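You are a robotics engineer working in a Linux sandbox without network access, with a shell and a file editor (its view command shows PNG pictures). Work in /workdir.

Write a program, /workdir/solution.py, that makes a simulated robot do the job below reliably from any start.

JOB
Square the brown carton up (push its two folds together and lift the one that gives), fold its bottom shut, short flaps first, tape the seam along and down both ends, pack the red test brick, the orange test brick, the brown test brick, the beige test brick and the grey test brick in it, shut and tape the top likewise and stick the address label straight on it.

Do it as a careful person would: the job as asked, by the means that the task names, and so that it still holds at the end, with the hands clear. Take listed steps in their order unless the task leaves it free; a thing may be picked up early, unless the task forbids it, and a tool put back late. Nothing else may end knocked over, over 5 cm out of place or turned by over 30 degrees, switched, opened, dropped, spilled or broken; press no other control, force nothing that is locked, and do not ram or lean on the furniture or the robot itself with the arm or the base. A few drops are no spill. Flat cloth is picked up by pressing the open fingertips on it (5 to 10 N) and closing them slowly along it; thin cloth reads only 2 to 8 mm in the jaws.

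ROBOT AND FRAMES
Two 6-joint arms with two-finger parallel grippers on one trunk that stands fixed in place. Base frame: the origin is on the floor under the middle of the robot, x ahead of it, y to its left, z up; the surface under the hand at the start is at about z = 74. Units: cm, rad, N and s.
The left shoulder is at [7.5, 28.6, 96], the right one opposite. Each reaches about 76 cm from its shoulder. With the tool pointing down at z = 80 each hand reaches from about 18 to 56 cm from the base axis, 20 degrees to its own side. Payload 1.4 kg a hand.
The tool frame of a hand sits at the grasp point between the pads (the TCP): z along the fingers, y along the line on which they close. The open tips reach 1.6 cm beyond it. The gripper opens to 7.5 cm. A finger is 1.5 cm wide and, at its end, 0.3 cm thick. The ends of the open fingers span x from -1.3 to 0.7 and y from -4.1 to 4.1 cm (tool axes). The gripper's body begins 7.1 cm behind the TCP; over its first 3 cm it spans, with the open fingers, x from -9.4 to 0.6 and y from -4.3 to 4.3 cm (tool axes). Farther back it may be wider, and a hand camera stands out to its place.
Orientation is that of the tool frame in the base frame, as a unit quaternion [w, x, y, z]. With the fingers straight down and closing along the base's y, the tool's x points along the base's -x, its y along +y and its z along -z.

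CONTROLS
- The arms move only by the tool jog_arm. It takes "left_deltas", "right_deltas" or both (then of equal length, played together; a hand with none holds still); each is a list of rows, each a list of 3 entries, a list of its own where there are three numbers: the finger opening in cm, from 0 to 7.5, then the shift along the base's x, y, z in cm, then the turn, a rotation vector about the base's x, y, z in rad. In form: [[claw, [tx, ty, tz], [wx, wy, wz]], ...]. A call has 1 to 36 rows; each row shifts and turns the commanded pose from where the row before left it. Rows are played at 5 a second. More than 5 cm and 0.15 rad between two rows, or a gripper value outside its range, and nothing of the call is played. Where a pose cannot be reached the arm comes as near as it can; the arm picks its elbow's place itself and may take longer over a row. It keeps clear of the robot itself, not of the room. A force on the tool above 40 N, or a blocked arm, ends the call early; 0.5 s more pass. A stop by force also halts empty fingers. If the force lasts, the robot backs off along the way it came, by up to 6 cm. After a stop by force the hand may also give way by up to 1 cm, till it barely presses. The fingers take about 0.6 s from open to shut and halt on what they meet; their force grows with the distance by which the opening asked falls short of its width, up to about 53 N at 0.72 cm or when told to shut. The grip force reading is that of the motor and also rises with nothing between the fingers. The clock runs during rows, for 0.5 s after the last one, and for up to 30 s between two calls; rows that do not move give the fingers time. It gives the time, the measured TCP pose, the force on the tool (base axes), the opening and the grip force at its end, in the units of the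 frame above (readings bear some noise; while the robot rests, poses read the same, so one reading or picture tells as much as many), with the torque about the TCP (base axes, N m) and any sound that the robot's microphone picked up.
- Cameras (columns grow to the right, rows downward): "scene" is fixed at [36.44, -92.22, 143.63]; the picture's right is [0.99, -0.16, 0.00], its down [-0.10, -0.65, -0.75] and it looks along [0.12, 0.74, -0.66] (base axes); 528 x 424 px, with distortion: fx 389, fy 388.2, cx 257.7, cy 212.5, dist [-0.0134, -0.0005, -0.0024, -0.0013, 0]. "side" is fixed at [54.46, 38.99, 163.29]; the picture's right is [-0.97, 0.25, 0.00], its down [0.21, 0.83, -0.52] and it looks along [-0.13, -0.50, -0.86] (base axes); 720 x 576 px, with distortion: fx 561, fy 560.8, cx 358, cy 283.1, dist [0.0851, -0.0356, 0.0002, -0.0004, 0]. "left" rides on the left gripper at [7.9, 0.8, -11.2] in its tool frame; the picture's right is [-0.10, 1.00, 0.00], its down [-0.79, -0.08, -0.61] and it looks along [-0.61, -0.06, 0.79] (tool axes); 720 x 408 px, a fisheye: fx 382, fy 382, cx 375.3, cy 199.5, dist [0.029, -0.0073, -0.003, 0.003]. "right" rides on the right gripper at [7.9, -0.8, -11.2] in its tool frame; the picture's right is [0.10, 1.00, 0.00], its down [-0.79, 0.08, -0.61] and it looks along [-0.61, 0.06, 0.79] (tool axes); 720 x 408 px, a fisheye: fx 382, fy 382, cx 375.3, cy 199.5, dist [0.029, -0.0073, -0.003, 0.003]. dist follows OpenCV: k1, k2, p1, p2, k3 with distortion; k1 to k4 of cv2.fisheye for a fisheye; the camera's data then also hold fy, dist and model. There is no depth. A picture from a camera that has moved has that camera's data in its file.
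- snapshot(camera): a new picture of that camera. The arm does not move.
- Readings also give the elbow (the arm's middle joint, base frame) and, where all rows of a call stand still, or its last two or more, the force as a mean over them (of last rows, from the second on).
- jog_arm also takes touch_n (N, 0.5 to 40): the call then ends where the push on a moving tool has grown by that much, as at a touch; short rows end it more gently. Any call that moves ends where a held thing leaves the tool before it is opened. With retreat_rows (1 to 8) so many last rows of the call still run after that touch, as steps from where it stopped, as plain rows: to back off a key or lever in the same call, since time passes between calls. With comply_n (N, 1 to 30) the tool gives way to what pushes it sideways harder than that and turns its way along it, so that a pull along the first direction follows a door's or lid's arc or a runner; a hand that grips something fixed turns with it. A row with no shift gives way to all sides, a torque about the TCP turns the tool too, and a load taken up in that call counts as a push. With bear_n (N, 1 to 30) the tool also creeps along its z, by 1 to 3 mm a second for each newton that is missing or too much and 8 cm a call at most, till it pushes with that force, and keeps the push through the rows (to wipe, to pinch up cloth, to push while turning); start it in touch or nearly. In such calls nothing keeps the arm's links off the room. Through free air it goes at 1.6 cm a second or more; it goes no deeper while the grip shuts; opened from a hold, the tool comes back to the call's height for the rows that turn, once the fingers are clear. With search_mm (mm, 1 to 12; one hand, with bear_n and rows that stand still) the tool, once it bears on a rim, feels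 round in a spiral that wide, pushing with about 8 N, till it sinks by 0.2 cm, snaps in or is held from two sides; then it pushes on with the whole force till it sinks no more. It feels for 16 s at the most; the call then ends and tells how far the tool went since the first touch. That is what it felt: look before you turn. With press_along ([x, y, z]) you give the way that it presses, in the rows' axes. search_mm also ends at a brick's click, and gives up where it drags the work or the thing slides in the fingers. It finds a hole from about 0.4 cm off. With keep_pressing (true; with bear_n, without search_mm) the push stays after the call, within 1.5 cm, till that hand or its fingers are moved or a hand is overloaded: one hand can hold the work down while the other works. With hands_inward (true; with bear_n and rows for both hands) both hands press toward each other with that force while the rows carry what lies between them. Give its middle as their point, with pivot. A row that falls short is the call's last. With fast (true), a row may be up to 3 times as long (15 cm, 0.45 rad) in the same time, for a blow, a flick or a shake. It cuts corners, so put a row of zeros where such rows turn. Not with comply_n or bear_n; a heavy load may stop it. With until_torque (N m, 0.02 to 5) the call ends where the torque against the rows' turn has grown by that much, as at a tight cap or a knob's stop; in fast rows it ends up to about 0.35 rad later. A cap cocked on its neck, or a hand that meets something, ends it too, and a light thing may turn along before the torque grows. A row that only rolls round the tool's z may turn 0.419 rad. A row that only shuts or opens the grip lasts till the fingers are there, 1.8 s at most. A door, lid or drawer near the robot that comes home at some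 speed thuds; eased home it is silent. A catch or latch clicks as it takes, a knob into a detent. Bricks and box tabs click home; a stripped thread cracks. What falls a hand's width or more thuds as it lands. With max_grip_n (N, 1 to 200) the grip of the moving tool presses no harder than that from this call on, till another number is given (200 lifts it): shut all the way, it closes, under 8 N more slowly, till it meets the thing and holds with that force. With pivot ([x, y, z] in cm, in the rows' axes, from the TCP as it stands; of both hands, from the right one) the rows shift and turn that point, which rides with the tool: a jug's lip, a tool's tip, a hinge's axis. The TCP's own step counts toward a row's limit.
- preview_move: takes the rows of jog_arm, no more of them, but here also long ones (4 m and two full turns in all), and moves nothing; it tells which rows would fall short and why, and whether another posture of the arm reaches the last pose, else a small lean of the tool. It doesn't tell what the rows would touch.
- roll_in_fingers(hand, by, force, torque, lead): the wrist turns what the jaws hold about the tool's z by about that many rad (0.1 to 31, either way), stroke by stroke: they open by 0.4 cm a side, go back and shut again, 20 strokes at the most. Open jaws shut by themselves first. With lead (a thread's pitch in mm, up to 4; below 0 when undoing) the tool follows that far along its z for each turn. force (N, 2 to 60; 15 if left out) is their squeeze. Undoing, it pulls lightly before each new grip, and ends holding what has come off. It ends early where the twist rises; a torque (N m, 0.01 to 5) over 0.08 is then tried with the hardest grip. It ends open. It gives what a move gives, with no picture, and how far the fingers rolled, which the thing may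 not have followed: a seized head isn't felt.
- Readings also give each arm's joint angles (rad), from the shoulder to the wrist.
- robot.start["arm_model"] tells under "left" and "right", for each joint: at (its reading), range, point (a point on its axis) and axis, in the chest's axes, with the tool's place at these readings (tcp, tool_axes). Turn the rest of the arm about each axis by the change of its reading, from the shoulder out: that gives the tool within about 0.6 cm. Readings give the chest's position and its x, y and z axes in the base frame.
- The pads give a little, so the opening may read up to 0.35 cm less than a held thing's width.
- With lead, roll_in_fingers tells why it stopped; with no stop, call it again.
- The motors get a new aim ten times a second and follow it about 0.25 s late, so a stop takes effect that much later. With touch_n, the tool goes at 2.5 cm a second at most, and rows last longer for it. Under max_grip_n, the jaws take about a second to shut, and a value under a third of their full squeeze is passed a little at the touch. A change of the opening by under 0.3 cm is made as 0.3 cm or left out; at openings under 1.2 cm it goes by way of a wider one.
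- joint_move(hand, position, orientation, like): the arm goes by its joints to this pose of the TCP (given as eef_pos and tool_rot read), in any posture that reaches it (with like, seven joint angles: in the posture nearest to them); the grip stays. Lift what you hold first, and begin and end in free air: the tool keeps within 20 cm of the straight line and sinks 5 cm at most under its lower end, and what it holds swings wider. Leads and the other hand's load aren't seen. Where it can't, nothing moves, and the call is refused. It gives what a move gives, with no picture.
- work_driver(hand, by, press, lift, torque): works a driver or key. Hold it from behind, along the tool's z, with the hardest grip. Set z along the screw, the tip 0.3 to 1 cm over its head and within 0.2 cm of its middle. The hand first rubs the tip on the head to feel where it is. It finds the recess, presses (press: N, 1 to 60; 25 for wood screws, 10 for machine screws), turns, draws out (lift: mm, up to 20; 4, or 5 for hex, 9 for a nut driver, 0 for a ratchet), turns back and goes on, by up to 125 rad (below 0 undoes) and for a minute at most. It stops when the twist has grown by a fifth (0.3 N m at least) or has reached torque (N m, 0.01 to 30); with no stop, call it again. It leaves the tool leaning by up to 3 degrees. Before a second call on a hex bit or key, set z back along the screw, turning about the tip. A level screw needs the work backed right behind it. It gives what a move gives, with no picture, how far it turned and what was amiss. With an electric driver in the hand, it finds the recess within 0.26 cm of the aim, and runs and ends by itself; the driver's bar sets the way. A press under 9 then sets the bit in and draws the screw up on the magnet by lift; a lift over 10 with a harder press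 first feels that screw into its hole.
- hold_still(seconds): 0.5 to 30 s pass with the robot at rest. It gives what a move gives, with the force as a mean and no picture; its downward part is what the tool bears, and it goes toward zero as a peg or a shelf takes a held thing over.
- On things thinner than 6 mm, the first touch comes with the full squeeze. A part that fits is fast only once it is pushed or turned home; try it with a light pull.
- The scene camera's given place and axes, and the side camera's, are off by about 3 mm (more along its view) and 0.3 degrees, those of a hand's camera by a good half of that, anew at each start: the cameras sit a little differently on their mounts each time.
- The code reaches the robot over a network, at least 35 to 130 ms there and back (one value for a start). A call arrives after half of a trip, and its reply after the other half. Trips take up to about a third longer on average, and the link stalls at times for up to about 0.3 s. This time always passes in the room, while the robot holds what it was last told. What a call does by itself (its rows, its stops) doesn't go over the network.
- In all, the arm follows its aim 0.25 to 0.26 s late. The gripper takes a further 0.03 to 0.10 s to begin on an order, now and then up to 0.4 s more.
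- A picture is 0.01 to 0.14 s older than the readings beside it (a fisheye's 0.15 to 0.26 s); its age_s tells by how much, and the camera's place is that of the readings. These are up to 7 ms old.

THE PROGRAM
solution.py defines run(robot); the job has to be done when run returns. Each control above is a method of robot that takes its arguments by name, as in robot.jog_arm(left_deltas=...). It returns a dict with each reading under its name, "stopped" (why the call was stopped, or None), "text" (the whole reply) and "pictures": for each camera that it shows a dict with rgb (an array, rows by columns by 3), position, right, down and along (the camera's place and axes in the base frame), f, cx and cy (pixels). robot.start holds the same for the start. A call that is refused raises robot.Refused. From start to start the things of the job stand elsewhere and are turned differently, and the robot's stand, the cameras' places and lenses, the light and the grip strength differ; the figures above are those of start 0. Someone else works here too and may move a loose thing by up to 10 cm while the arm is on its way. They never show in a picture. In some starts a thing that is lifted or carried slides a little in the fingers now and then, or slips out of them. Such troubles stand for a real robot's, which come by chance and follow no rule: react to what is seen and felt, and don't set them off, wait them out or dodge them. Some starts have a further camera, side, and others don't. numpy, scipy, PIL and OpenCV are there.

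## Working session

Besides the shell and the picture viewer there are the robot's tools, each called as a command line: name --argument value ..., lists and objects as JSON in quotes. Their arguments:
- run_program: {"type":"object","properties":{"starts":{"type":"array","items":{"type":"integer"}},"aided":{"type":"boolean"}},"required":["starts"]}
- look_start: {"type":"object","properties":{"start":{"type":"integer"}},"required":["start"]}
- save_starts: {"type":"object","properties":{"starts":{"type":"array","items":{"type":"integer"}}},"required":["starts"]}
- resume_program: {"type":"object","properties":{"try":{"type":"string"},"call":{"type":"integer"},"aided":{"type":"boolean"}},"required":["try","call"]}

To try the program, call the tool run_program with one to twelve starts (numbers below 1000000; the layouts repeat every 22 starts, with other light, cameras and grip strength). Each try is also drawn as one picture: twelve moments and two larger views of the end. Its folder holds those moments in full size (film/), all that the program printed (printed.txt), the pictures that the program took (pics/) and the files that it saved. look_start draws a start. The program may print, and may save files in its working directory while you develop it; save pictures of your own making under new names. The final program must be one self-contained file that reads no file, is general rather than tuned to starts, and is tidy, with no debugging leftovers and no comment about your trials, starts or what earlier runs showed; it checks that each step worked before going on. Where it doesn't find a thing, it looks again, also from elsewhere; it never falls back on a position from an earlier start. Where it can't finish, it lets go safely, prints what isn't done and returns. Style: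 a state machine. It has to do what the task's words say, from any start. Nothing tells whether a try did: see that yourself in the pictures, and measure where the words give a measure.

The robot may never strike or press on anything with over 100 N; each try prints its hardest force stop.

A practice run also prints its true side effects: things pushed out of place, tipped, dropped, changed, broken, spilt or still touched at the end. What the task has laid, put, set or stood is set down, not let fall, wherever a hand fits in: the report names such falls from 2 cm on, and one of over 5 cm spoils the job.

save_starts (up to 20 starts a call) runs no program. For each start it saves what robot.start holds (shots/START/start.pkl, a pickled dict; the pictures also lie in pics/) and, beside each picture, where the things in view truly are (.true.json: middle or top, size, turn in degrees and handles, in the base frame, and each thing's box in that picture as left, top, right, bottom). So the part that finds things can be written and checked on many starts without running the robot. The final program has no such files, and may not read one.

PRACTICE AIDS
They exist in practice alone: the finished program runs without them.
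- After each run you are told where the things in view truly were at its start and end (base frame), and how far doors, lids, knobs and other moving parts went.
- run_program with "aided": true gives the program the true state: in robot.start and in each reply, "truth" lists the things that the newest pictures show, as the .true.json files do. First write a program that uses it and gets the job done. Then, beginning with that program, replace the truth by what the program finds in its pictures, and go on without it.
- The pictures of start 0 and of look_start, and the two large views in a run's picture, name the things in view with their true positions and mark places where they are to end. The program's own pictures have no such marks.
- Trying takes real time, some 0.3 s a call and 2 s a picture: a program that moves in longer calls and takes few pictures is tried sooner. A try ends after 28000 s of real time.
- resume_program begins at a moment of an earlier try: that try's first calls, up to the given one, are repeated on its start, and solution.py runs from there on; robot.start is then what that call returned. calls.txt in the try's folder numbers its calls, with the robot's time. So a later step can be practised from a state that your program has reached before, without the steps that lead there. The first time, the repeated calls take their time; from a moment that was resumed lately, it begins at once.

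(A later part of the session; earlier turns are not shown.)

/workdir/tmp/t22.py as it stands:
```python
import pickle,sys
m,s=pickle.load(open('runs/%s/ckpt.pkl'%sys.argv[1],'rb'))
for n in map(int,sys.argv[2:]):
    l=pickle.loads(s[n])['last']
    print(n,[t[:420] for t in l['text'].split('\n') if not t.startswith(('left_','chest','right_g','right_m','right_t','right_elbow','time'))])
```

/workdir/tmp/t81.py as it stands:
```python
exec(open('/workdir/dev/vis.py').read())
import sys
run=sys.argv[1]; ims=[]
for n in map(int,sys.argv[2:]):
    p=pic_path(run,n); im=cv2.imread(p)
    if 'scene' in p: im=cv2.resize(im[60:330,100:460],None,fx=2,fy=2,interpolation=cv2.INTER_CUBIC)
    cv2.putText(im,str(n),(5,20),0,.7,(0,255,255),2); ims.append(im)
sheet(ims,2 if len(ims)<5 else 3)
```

View /workdir/tmp/s.png

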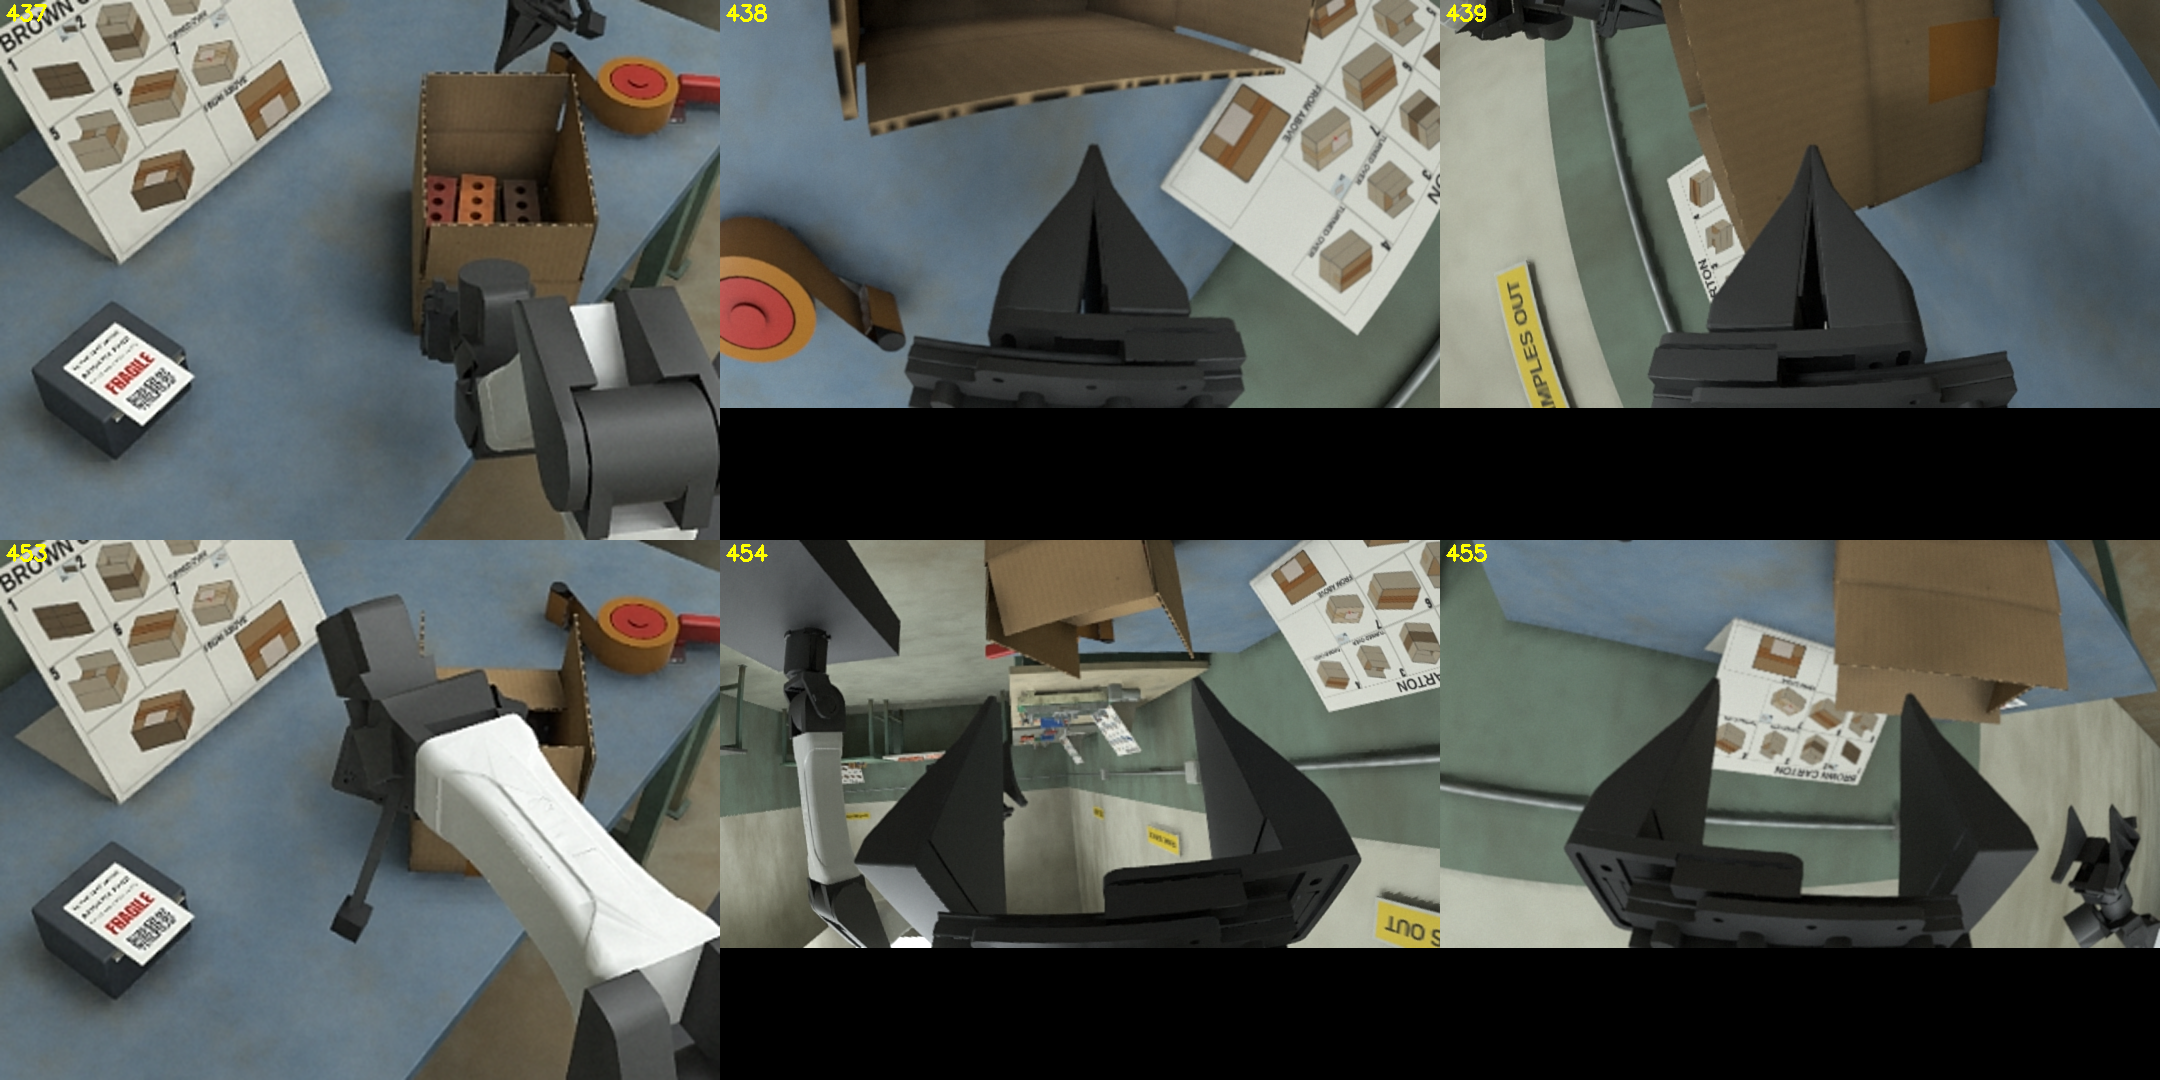

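```bash
cd /workdir && python3 tmp/t81.py 077_start280 613 614 615 621; python3 tmp/t22.py 077_start280 617 624 625 626 627 628 629 632 636 637 | cut -c1-420; grep -n "^61[89]\|^62[0-9]\|^63[0-7]" runs/077_start280/calls.txt | cut -c1-200; ls runs/077_start280/film
```

```text
617 ['right_eef_pos: [35.66, -34.22, 92.99]', 'right_wrist_force: [-1.3, 3.4, -1.1]', 'right_joint angles: [-0.429, -0.044, 0.0, 2.154, 0.75, 0.829, -0.981]', "left joints allow a turn about the tool's z of: [1.92, -2.094]", 'stops so far: 2, the hardest at 40 N']
624 ['right_eef_pos: [40.48, -22.21, 96.86]', 'right_wrist_force: [-5.5, 1.4, 0.7]', 'right_joint angles: [-0.188, 0.661, 0.0, 1.4, 1.569, 0.805, 0.939]', 'right hand out of reach, approached as far as the arm can: row 1 (row 1: joint 4 at its end (1 is at the shoulder); short by 1.1 cm and 0.122 rad)', "right joints allow a turn about the tool's z of: [0.0, 0.0]", 'stops so far: 3, the hardest at 47 N']
625 ['right_eef_pos: [40.49, -22.21, 96.86]', 'right_wrist_force: [-5.2, 2.0, 0.3]', 'right_joint angles: [-0.188, 0.661, 0.0, 1.4, 1.569, 0.805, 0.939]', "left joints allow a turn about the tool's z of: [1.047, -2.793]", 'stops so far: 3, the hardest at 47 N']
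626 ['right_eef_pos: [40.49, -22.21, 96.85]', 'right_wrist_force: [-4.4, 2.7, 1.0]', 'right_joint angles: [-0.188, 0.663, 0.0, 1.4, 1.569, 0.805, 0.939]', "left joints allow a turn about the tool's z of: [1.047, -2.793]", 'stops so far: 3, the hardest at 47 N']
627 ['right_eef_pos: [40.51, -22.22, 96.84]', 'right_wrist_force: [-4.5, 2.8, 0.5]', 'right_joint angles: [-0.188, 0.663, 0.0, 1.4, 1.567, 0.805, 0.939]', "right joints allow a turn about the tool's z of: [0.0, 0.0]", 'stops so far: 3, the hardest at 47 N']
628 ['right_eef_pos: [40.51, -22.22, 96.84]', 'right_wrist_force: [-4.8, 1.6, 0.5]', 'right_joint angles: [-0.188, 0.663, 0.0, 1.4, 1.567, 0.805, 0.939]', 'right hand out of reach, approached as far as the arm can: row 1 (row 1: joint 4 at its end (1 is at the shoulder); short by 1.6 cm and 0.052 rad)', "right joints allow a turn about the tool's z of: [0.0, 0.0]", 'stops so far: 3, the hardest at 47 N']
629 ['right_eef_pos: [40.51, -22.22, 96.84]', 'right_wrist_force: [-4.9, 3.4, 0.4]', 'right_joint angles: [-0.188, 0.663, 0.0, 1.4, 1.567, 0.805, 0.939]', 'right hand out of reach, approached as far as the arm can: row 1 (row 1: joint 4 at its end (1 is at the shoulder); short by 1.1 cm and 0.035 rad)', "right joints allow a turn about the tool's z of: [0.0, 0.0]", 'stops so far: 3, the hardest at 47 N']
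632 ['right_eef_pos: [40.95, -22.29, 96.6]', 'right_wrist_force: [-2.2, 1.4, 1.2]', 'right_joint angles: [-0.187, 0.663, 0.0, 1.393, 1.541, 0.805, 0.932]', 'right hand out of reach, approached as far as the arm can: row 1 (row 1: joint 4 at its end (1 is at the shoulder); short by 2.9 cm and 0.07 rad)', "right joints allow a turn about the tool's z of: [0.0, 0.0]", 'stops so far: 3, the hardest at 47 N']
636 ['right_eef_pos: [40.98, -22.28, 96.62]', 'right_wrist_force: [-1.7, 1.9, 1.3]', 'right_joint angles: [-0.187, 0.665, 0.0, 1.393, 1.541, 0.803, 0.932]', "right joints allow a turn about the tool's z of: [0.0, 0.0]", 'stops so far: 3, the hardest at 47 N']
637 ['right_eef_pos: [40.99, -22.28, 96.62]', 'right_wrist_force: [-2.1, 2.3, 1.9]', 'right_joint angles: [-0.187, 0.665, 0.0, 1.393, 1.541, 0.803, 0.932]', 'right hand out of reach, approached as far as the arm can: row 1 (row 1: joint 4 at its end (1 is at the shoulder); short by 1.2 cm and 0.035 rad)', "right joints allow a turn about the tool's z of: [0.0, 0.0]", 'stops so far: 3, the hardest at 47 N']
618:618 1369.4 s jog_arm
619:619 1371.4 s jog_arm
620:620 1373.4 s jog_arm
621:621 1374.2 s jog_arm
622:622 1374.3 s snapshot
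623:623 1378.1 s jog_arm
624:624 1379.0 s jog_arm
625:625 1380.5 s jog_arm
626:626 1382.1 s jog_arm
627:627 1383.1 s jog_arm
628:628 1384.0 s jog_arm
629:629 1384.9 s jog_arm
630:630 1385.8 s jog_arm
631:631 1391.1 s jog_arm
632:632 1393.6 s jog_arm
633:633 1395.2 s jog_arm
634:634 1396.8 s jog_arm
635:635 1397.7 s jog_arm
636:636 1398.5 s jog_arm
637:637 1399.4 s jog_arm
00_0s.png
01_89s.png
02_198s.png
03_411s.png
04_571s.png
05_755s.png
06_870s.png
07_977s.png
08_1073s.png
09_1207s.png
10_1273s.png
11_1411s.pngTraceback (most recent call last):
  File "/workdir/tmp/t81.py", line 5, in <module>
    p=pic_path(run,n); im=cv2.imread(p)
  File "<string>", line 105, in pic_path
ValueError: 621 is not in list
```

View /workdir/tmp/s.png

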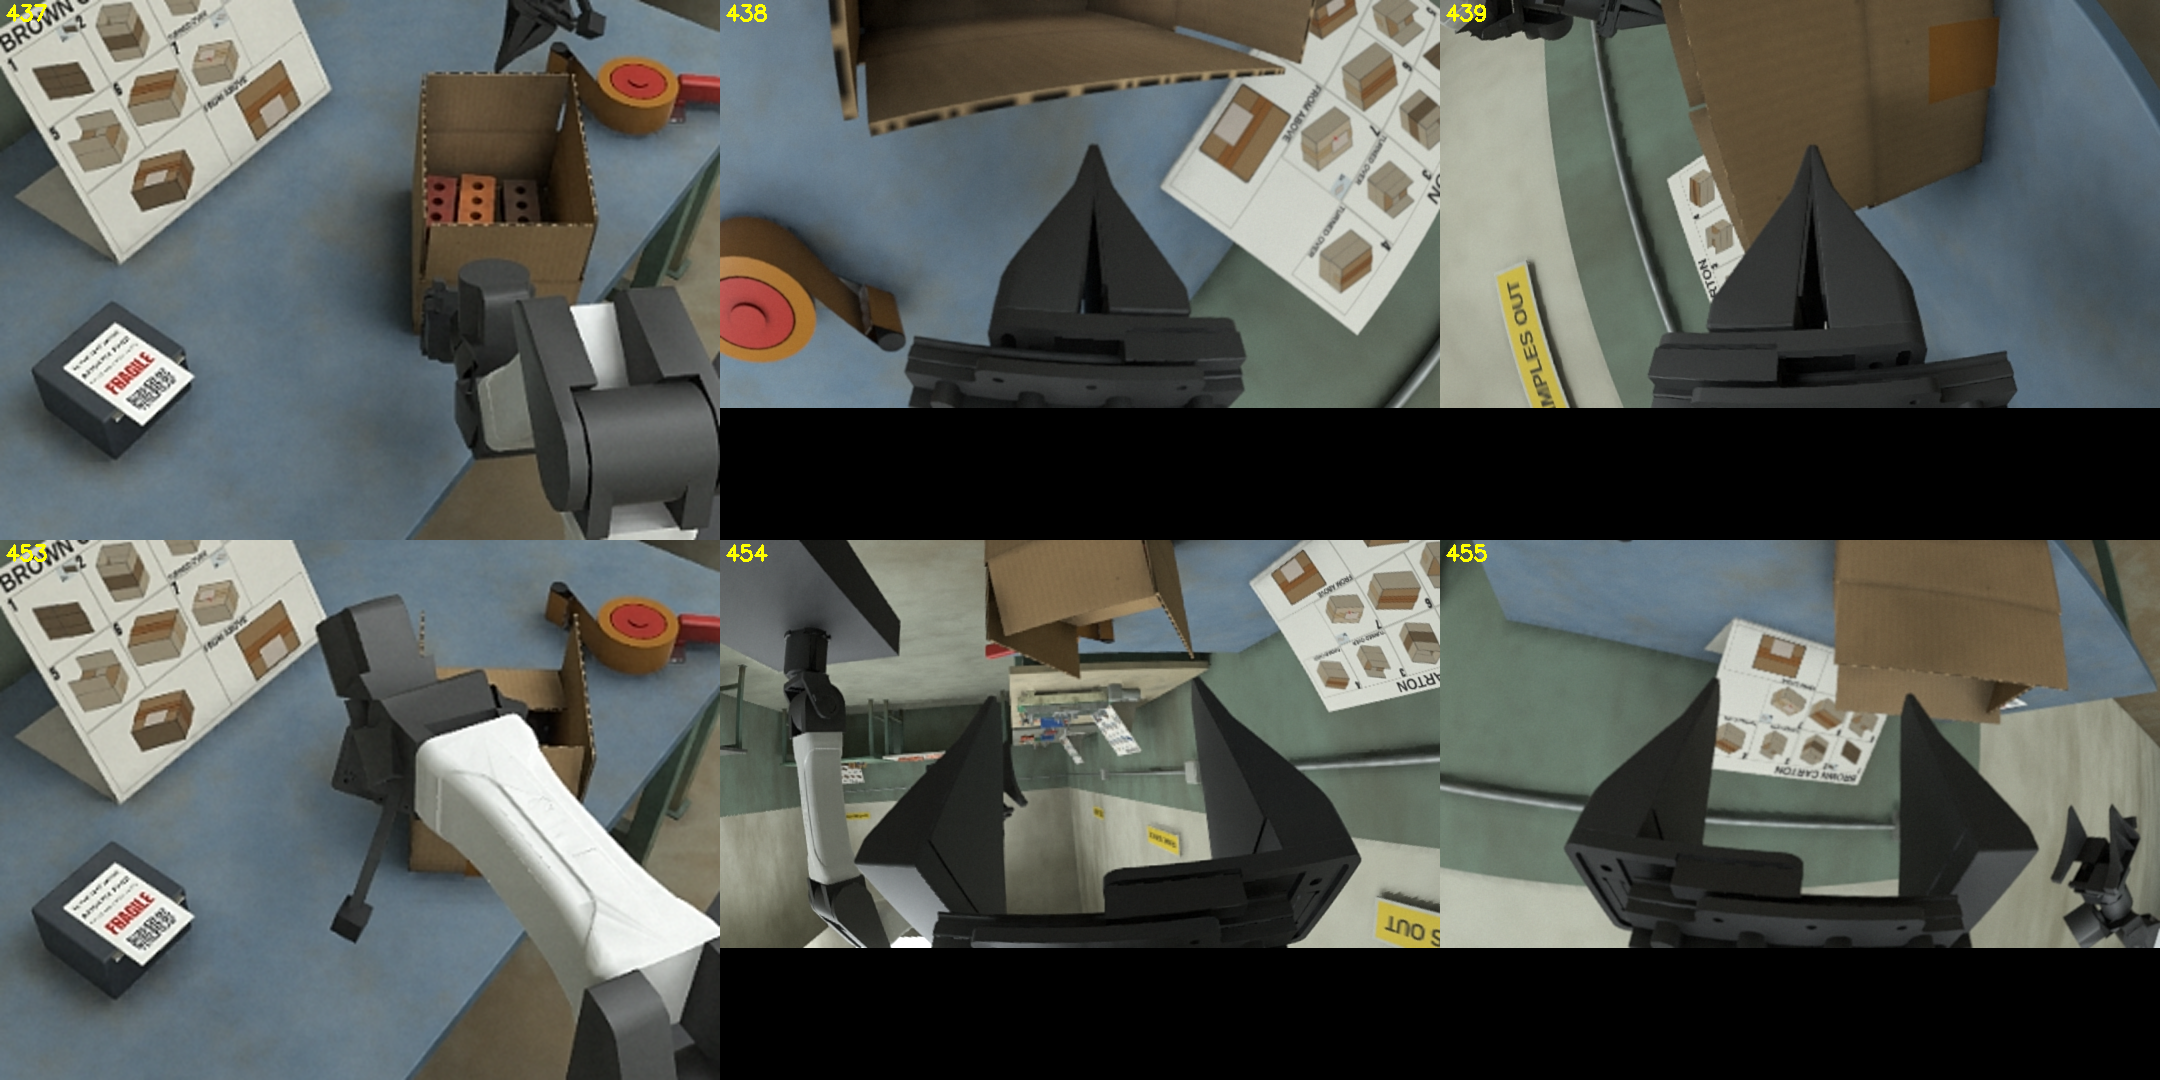

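```bash
cd /workdir && cat src/a_base.py src/b_rig.py src/c_clear.py
```

```text
import itertools
import math
import re
from collections import Counter
from contextlib import suppress
from functools import lru_cache, partial

import cv2
import numpy as np
from scipy.optimize import least_squares
from scipy.spatial.transform import Rotation

X, Y, Z = np.eye(3)
HANDS = ("left", "right")
OPEN = 7.5
TABLE = 74.0
TIP = np.array([0, 0, 1.6])


def vec(*v):
    return np.array(v, float)


def unit(v):
    v = np.asarray(v, float)
    return v / np.linalg.norm(v)


def from_rotvec(v):
    return cv2.Rodrigues(np.array(v, float))[0]


def rotvec(R):
    return Rotation.from_matrix(R).as_rotvec()


def turn(axis, degrees):
    """Rotation matrix about an axis."""
    return from_rotvec(unit(axis) * math.radians(degrees))


def frame(z, x_hint):
    """Tool axes with the fingers along z and the camera's side towards x_hint."""
    z = unit(z)
    x = unit(np.asarray(x_hint, float) - z * np.dot(x_hint, z))
    return np.column_stack([x, np.cross(z, x), z])


def wrap(degrees, period=360.0):
    return (degrees + period / 2) % period - period / 2


class Pose:
    """A place and axes; a * b chains two poses, a(points) maps points."""

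    def __init__(self, p=(0, 0, 0), R=None):
        self.p = np.array(p, float)
        self.R = np.eye(3) if R is None else np.array(R, float)

    def __mul__(self, other):
        return Pose(self.p + self.R @ other.p, self.R @ other.R)

    def __call__(self, points):
        return np.asarray(points, float) @ self.R.T + self.p

    def inv(self):
        return Pose(-self.R.T @ self.p, self.R.T)

    def shifted(self, d):
        return Pose(self.p + np.asarray(d, float), self.R)

    def turned(self, R, about=None):
        about = self.p if about is None else np.asarray(about, float)
        return Pose(about + R @ (self.p - about), R @ self.R)

    def towards(self, other, t):
        return Pose(self.p + t * (other.p - self.p), from_rotvec(t * rotvec(other.R @ self.R.T)) @ self.R)

    def gap(self, other):
        """Distance in cm and angle in degrees to another pose."""
        return np.linalg.norm(other.p - self.p), math.degrees(np.linalg.norm(rotvec(other.R @ self.R.T)))


class Arm:
    """The six joints of one arm in closed form; the left arm mirrors the right."""

    LIMITS = np.array([[-148, 173], [-88, 118], [14, 175], [-88, 88], [2, 178], [-118, 118]], float)
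    RESERVE = np.array([[3, -3], [3, -3], [12, -3], [3, -3], [3, -3], [3, -3]], float)
    SPRINGS = np.radians([8000, 8000, 8000, 1000, 1000, 1000])  # N cm per degree
    UPPER, FORE, FORE_TILT, WRIST, HAND, OFFSET = 26.4, 25.22, 13.76, 7.4, 16.63, 4.4

    def __init__(self, hand, error=np.zeros(9)):
        self.sign = 1 if hand == "right" else -1
        self.calibrate(error)

    def calibrate(self, error):
        """error holds the degrees by which each joint stands beyond its reading, then the tool's shift in mid reach."""
        self.offsets = np.array(error[:6], float)
        self.limits = self.LIMITS + self.offsets[:, None]
        self.base = vec(6, -30 * self.sign, 96)
        middle = Pose((38, -18 * self.sign, 85), frame(-Z, -X))
        self.base = self.base + middle.p + error[6:9] - self.chain(self.solve(middle)[0] + self.offsets)[0].p

    def solve(self, pose):
        """Joint angles in degrees for a pose, and the reach left over in cm."""
        x, _, z = pose.R.T
        wrist = pose.p - self.OFFSET * x - self.HAND * z - self.base
        out = unit(vec(wrist[0], wrist[1], 0))
        pitch = math.atan2(-z[2], z @ out)
        yaw = math.asin(np.clip(z @ np.cross(Z, out), -1, 1))
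        under = -math.sin(pitch) * out - math.cos(pitch) * Z
        roll = math.atan2(np.cross(under, x) @ z, under @ x)
        r, h = wrist @ out - 2 - self.WRIST * math.cos(pitch), wrist[2] + self.WRIST * math.sin(pitch)
        span = math.hypot(r, h)
        bend = math.acos(np.clip((span ** 2 - self.UPPER ** 2 - self.FORE ** 2) / (2 * self.UPPER * self.FORE), -1, 1))
        lean = math.atan2(r, h) - math.atan2(self.FORE * math.sin(bend), self.UPPER + self.FORE * math.cos(bend))
        swing, lean, bend, pitch, yaw, roll = np.degrees([math.atan2(out[1], out[0]), lean, bend, pitch, yaw, roll])
        elbow = bend + self.FORE_TILT
        q = vec(self.sign * swing, lean, elbow, wrap(pitch - lean - elbow + 90), 90 - self.sign * yaw, self.sign * roll)
        return q, self.UPPER + self.FORE - span

    def chain(self, q):
        """The tool's pose at these joint angles, with each joint's axis and a point on it."""
        s = self.sign
        R, at = turn(Z, s * q[0]), self.base
        axes, points = [s * Z], [at]
        links = [(2 * X, Y, q[1]), (self.UPPER * Z, Y, q[2] - 90),
                 (self.FORE * (turn(Y, -self.FORE_TILT) @ X), Y, q[3]),
                 (self.WRIST * X, -s * Z, q[4] - 90), (0 * X, s * X, q[5])]
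        for link, axis, angle in links:
            at = at + R @ link
            axes.append(R @ axis)
            points.append(at)
            R = R @ turn(axis, angle)
        tool = Pose(at, R) * Pose((self.HAND, 0, -self.OFFSET), frame(X, -Z))
        return tool, np.array(axes), np.array(points)

    def lean(self, pose, force, at=None):
        """The command under which the soft arm rests at a pose while it exerts a force at a point."""
        q, _ = self.solve(pose)
        tool, axes, points = self.chain(q)
        at = pose(TIP) if at is None else at
        bent = self.chain(q + np.cross(axes, at - points) @ force / self.SPRINGS)[0]
        return bent * tool.inv() * pose

    def nearest(self, pose):
        """The pose itself if it is within reach, else one that keeps its fingertips and gives up some of its turn."""
        low, high = (self.limits + self.RESERVE).T
        q, spare = self.solve(pose)
        if spare > 0 and (low <= q).all() and (q <= high).all():
            return pose

        def miss(angles):
            tool = self.chain(angles)[0]
            return np.r_[tool(TIP) - pose(TIP), 4 * rotvec(tool.R @ pose.R.T)]

        return self.chain(least_squares(miss, np.clip(q, low + 0.1, high - 0.1), bounds=(low, high), max_nfev=25).x)[0]

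    def swing(self, start, end):
        """The poses, one a row, on the way from one pose to another with every joint turning evenly."""
        a, b = (self.solve(self.nearest(pose))[0] for pose in (start, end))
        count = max(1, math.ceil(np.abs(b - a).max() / 6))
        return [self.chain(a + (i + 1) / count * (b - a))[0] for i in range(count)]

    def margin(self, *poses):
        """Degrees to the nearest joint limit over these poses; a cm of spare reach counts as ten."""
        worst = np.inf
        for pose in poses:
            q, spare = self.solve(pose)
            worst = min(worst, (q - self.limits[:, 0]).min(), (self.limits[:, 1] - q).min(), 10 * spare)
        return worst


ARMS = {hand: Arm(hand) for hand in HANDS}  # as they truly are, once calibrated
NOMINAL = {hand: Arm(hand) for hand in HANDS}  # as the robot takes them to be


def tip(R, point):
    """The tool pose with these axes whose fingertips are at a point."""
    return Pose(np.asarray(point, float) - R @ TIP, R)


def heading(azimuth, dip, camera=-Z):
    """Tool axes with the fingers pointing along an azimuth and so many degrees below the horizon."""
    return frame(turn(Z, azimuth) @ turn(Y, dip) @ X, camera)


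def plumb(ahead, left):
    """Tool axes with the camera to the left and the fingers pointing down, swung ahead and left by so many degrees."""
    return turn(Y, -ahead) @ turn(X, left) @ frame(-Z, Y)


def level(point, yaw):
    return Pose(point, turn(Z, yaw))


def yaw_of(pose):
    return math.degrees(math.atan2(pose.R[1, 0], pose.R[0, 0]))


def nudge(step):
    """A small pose from a shift in cm and a rotation vector in degrees."""
    return Pose(step[:3], from_rotvec(np.radians(step[3:6])))


class Setback(Exception):
    """A step did not work out; the state named, or else the same one, is to be tried next."""

    def __init__(self, reason, state=None):
        super().__init__(reason)
        self.state = state


class Rig:
    """Both arms: keeps track of the poses aimed at and plays paths as rows, with the joints' friction made up for."""

    FRICTION = vec(0.27, 0.9, 0.35, 0.57, 0.47, 0.42)  # degrees by which each joint trails its command
    SAG = vec(0, 0.15, -0.8, 0, 0, 0)

    def __init__(self, robot):
        self.robot = robot
        self.last = robot.start
        self.aim = {h: self.pose(h) for h in HANDS}
        self.sent = {h: self.reading(h) for h in HANDS}
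        self.drag = {h: np.zeros(6) for h in HANDS}
        self.claw = {h: OPEN for h in HANDS}
        self.heard, self.stops = Counter(), 0

    def reading(self, hand):
        w, x, y, z = self.last[hand + "_tool_rot"]
        return Pose(self.last[hand + "_eef_pos"], Rotation.from_quat([x, y, z, w]).as_matrix())

    def joints(self, hand):
        return np.degrees(np.delete(self.last[hand + "_joint angles"], 2))

    def pose(self, hand):
        return ARMS[hand].chain(self.joints(hand) + ARMS[hand].offsets)[0]

    def calibrate(self, hand, error):
        arm = ARMS[hand]
        motors = arm.solve(self.aim[hand])[0] - arm.offsets
        arm.calibrate(error)
        self.aim[hand] = arm.chain(motors + arm.offsets)[0]

    def force(self, hand):
        return np.array(self.last.get(hand + "_mean force", self.last[hand + "_wrist_force"]))

    def width(self, hand):
        return self.last[hand + "_grip_width"]

    def commands(self, hand, poses):
        """What to command for these poses: each joint leads by its friction, in the way that it goes."""
        arm, out = ARMS[hand], []
        low, high = (arm.LIMITS + arm.RESERVE / 2).T
        before = arm.solve(self.aim[hand])[0]
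        for pose in poses:
            q = arm.solve(pose)[0]
            self.drag[hand] = np.clip(self.drag[hand] + np.clip(3 * (q - before), -0.7, 0.7), -1, 1)
            motors = q - arm.offsets + self.drag[hand] * self.FRICTION + self.SAG
            out.append(NOMINAL[hand].chain(np.clip(motors, low, high))[0])
            before = q
        return out

    def even(self, paths):
        """The same paths, of one length and with every step that is too long for a row split up."""
        out, before = {h: [] for h in paths}, dict(self.aim)
        for k in range(max(map(len, paths.values()))):
            step = {h: path[min(k, len(path) - 1)] for h, path in paths.items()}
            gaps = [before[h].gap(pose) for h, (pose, _) in step.items()]
            n = max(1, *(math.ceil(max(d / 3.6, a / 6.5)) for d, a in gaps))
            for h, (pose, claw) in step.items():
                out[h] += [(before[h].towards(pose, (i + 1) / n), claw) for i in range(n)]
                before[h] = pose
        return out

    def jog(self, paths):
        """One call with these rows. Gives the number of rows that were played."""
        sent = {h: self.commands(h, [pose for pose, _ in path]) for h, path in paths.items()}
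        rows = {h + "_deltas": [[float(claw), (b.p - a.p).tolist(), rotvec(b.R @ a.R.T).tolist()]
                                for a, b, (_, claw) in zip([self.sent[h]] + sent[h], sent[h], path)] for h, path in paths.items()}
        try:
            self.last = self.robot.jog_arm(**rows)
        except self.robot.Refused as refusal:
            raise Setback(f"a move was refused: {refusal}") from refusal
        self.heard.update(re.findall(r"\w+", self.last.get("heard") or ""))
        ended = re.search(r"(?:out of reach.*?|stopped in )row (\d+)", self.last["text"])
        played = min(int(ended[1]) if ended else np.inf, *map(len, paths.values()))
        for hand, path in paths.items():
            (self.aim[hand], self.claw[hand]), self.sent[hand] = path[played - 1], sent[hand][played - 1]
        return played

    def play(self, paths):
        """Plays, for each hand named, a list of (pose, opening), one a row. Tells whether all rows ran.

        It goes on after a row that falls just short, and, a little wider, after open fingers have lost touch with something.
        Any stop takes the push off both hands; that of a hand which was not at fault is built up again."""
        paths, ran = self.even({h: [(ARMS[h].nearest(pose), claw) for pose, claw in path] for h, path in paths.items()}), True
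        for _ in range(12):
            count, idle = max(map(len, paths.values())), {h: self.reading(h) for h in HANDS if h not in paths}
            played = self.jog({h: path[:math.ceil(count / math.ceil(count / 36))] for h, path in paths.items()})
            text, paths = self.last["text"], {h: path[played:] for h, path in paths.items()}
            short = re.search(r"\(row \d+: (.*?); short by ([\d.]+) cm", text)
            if self.last["stopped"]:
                parted = [h for h in HANDS if f"({h} hand): the held thing left" in text and self.claw[h] > 0]
                going = [h for h in HANDS if parted or (ran and h not in paths and f"({h} hand)" not in text)]
                paths, ran = {h: [(self.aim[h], self.claw[h]), *paths.get(h, [])] for h in going}, ran and bool(parted)
                for h in parted:
                    paths[h] = [(pose, max(claw, min(self.claw[h] + 0.35, OPEN)) if claw else 0) for pose, claw in paths[h]]
                self.aim, self.sent = {h: self.pose(h) for h in HANDS}, {h: idle.get(h) or self.reading(h) for h in HANDS}
                self.stops += 1
                if not paths:
                    return False
                paths = self.even(paths)
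            elif "out of reach" in text and (not short or "meet" in short[1] or float(short[2]) > 1):
                return False
            elif played == count:
                return ran
        return False

    def move(self, speed=3.0, spin=6.0, rest=1, claws=None, **goals):
        """Takes the hands named through their poses in straight lines, in step with each other."""
        goals = {h: [g] if isinstance(g, Pose) else list(g) for h, g in goals.items()}
        claws = {**self.claw, **(claws or {})}
        paths = {h: [] for h in goals}
        here = dict(self.aim)
        for k in range(max(len(g) for g in goals.values())):
            there = {h: g[min(k, len(g) - 1)] for h, g in goals.items()}
            gaps = [here[h].gap(there[h]) for h in goals]
            n = max(1, *(math.ceil(max(d / speed, a / spin) - 1e-6) for d, a in gaps))
            for h in goals:
                paths[h] += [(here[h].towards(there[h], (i + 1) / n), claws[h]) for i in range(n)]
            here = there
        return self.play({h: path + [path[-1]] * rest for h, path in paths.items()})

    def grip(self, hand, claw, rows=3):
        return self.play({hand: [(self.aim[hand], claw)] * rows})

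    def wait(self, seconds):
        self.last = self.robot.hold_still(seconds=seconds)

    def glide(self, claws=None, **goals):
        """Takes the hands named through their poses with every joint turning evenly."""
        claws, paths = {**self.claw, **(claws or {})}, {}
        for hand, goal in goals.items():
            stops = [self.aim[hand], *([goal] if isinstance(goal, Pose) else goal)]
            poses = [pose for a, b in zip(stops, stops[1:]) for pose in ARMS[hand].swing(a, b)]
            paths[hand] = [(pose, claws[hand]) for pose in poses + poses[-1:]]
        return self.play(paths)

    def catch_up(self, hand, aim):
        """In free air, takes the standing command to be the one for this aim."""
        self.aim[hand] = aim
        self.sent[hand] = self.commands(hand, [aim])[0]

    def settle(self, within=0.35, **expected):
        """In free air, corrects the command till the tools are read where they are expected."""
        expected = {hand: ARMS[hand].nearest(pose) for hand, pose in expected.items()}
        for _ in range(2):
            goals = {}
            for hand, pose in expected.items():
                distance, angle = self.pose(hand).gap(pose)
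                if distance > within or angle > 2:
                    goals[hand] = self.aim[hand]
                    self.catch_up(hand, self.pose(hand) * pose.inv() * self.aim[hand])
            if not goals:
                break
            self.move(**goals, speed=1.5)



class Block:
    """An upright or tilted box that the hands keep clear of."""

    def __init__(self, pose, size):
        self.pose, self.half = pose, np.asarray(size, float) / 2

    def distance(self, points):
        q = np.abs(self.pose.inv()(points)) - self.half
        return np.linalg.norm(np.maximum(q, 0), axis=-1) + np.minimum(q.max(-1), 0)


def blocks_of(parts):
    """A block round each of a thing's parts."""
    return [Block(pose * Pose((prism.corners.min(0) + prism.corners.max(0)) / 2), np.ptp(prism.corners, axis=0)) for pose, prism in parts]


@lru_cache(maxsize=64)
def finger_balls(opening):
    """Spheres (x, y, z, radius) in the tool frame that fill the two wedge-shaped fingers."""
    balls = []
    for t in np.linspace(0, 1, 9):
        r = 0.15 + 1.2 * t
        for x in np.linspace(0.7 - r, -1.3 - 8.1 * t + r, 2 + int(4 * t)):
            balls += [(x, side * (opening / 2 + r), 1.45 - 8.4 * t, r) for side in (1, -1)]
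    return np.array(balls)


def arm_balls(hand, pose, opening):
    """Spheres in the base frame that fill the fingers, the hand, its camera, the wrist and the forearm."""
    arm = ARMS[hand]
    own = [(x, y, -8.6, 1.6) for x in (-7.9, -5.6, -3.2, -0.9) for y in (-2.8, 0, 2.8)]
    own += [(-4.4, 0, z, 3.1) for z in (-11.5, -14)]
    own += [(x, -0.1 * arm.sign * x, -11.8, 0.7) for x in np.linspace(0, 7, 6)] + [(8.6, -0.8 * arm.sign, -12.1, 2.0)]
    balls = np.vstack([finger_balls(opening), own])
    balls[:, :3] = pose(balls[:, :3])
    _, axes, at = arm.chain(arm.solve(pose)[0])
    up, fore = -arm.sign * axes[4], unit(turn(axes[2], arm.FORE_TILT) @ (at[3] - at[2]))
    rest = [(*at[4], 3.6), (*(at[4] + 4 * up), 3.4), (*(at[4] + 7.5 * up), 3.0), (*at[3], 4.0)]
    rest += [(*(at[3] - t * fore), 3.2) for t in np.linspace(4, 24, 6)]
    rest += [(*(at[1] + t * (at[2] - at[1])), 4.2) for t in np.linspace(0, 1, 7)]
    return np.vstack([balls, rest])


def clearance(balls, blocks):
    """The least gap between spheres and blocks."""
    return min(((block.distance(balls[:, :3]) - balls[:, 3]).min() for block in blocks), default=np.inf)


def apart(balls, others):
    """The least gap between two sets of spheres."""
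    return (np.linalg.norm(balls[:, None, :3] - others[:, :3], axis=2) - balls[:, 3:] - others[:, 3]).min()


PLATE = Block(Pose((3.5, 0, 87)), (27, 88, 5))  # the arms' own mounting plate


def ease(hand, *poses):
    """The least margin, in degrees, to the arm's limits; a cm of room to the robot's own body counts as five."""
    worst = ARMS[hand].margin(*poses)
    for pose in poses:
        balls = arm_balls(hand, pose, 3)
        worst = min(worst, 5 * min(apart(balls[:-13], balls[-7:]), clearance(balls[:-7], [PLATE]) - 1))
    return worst
```

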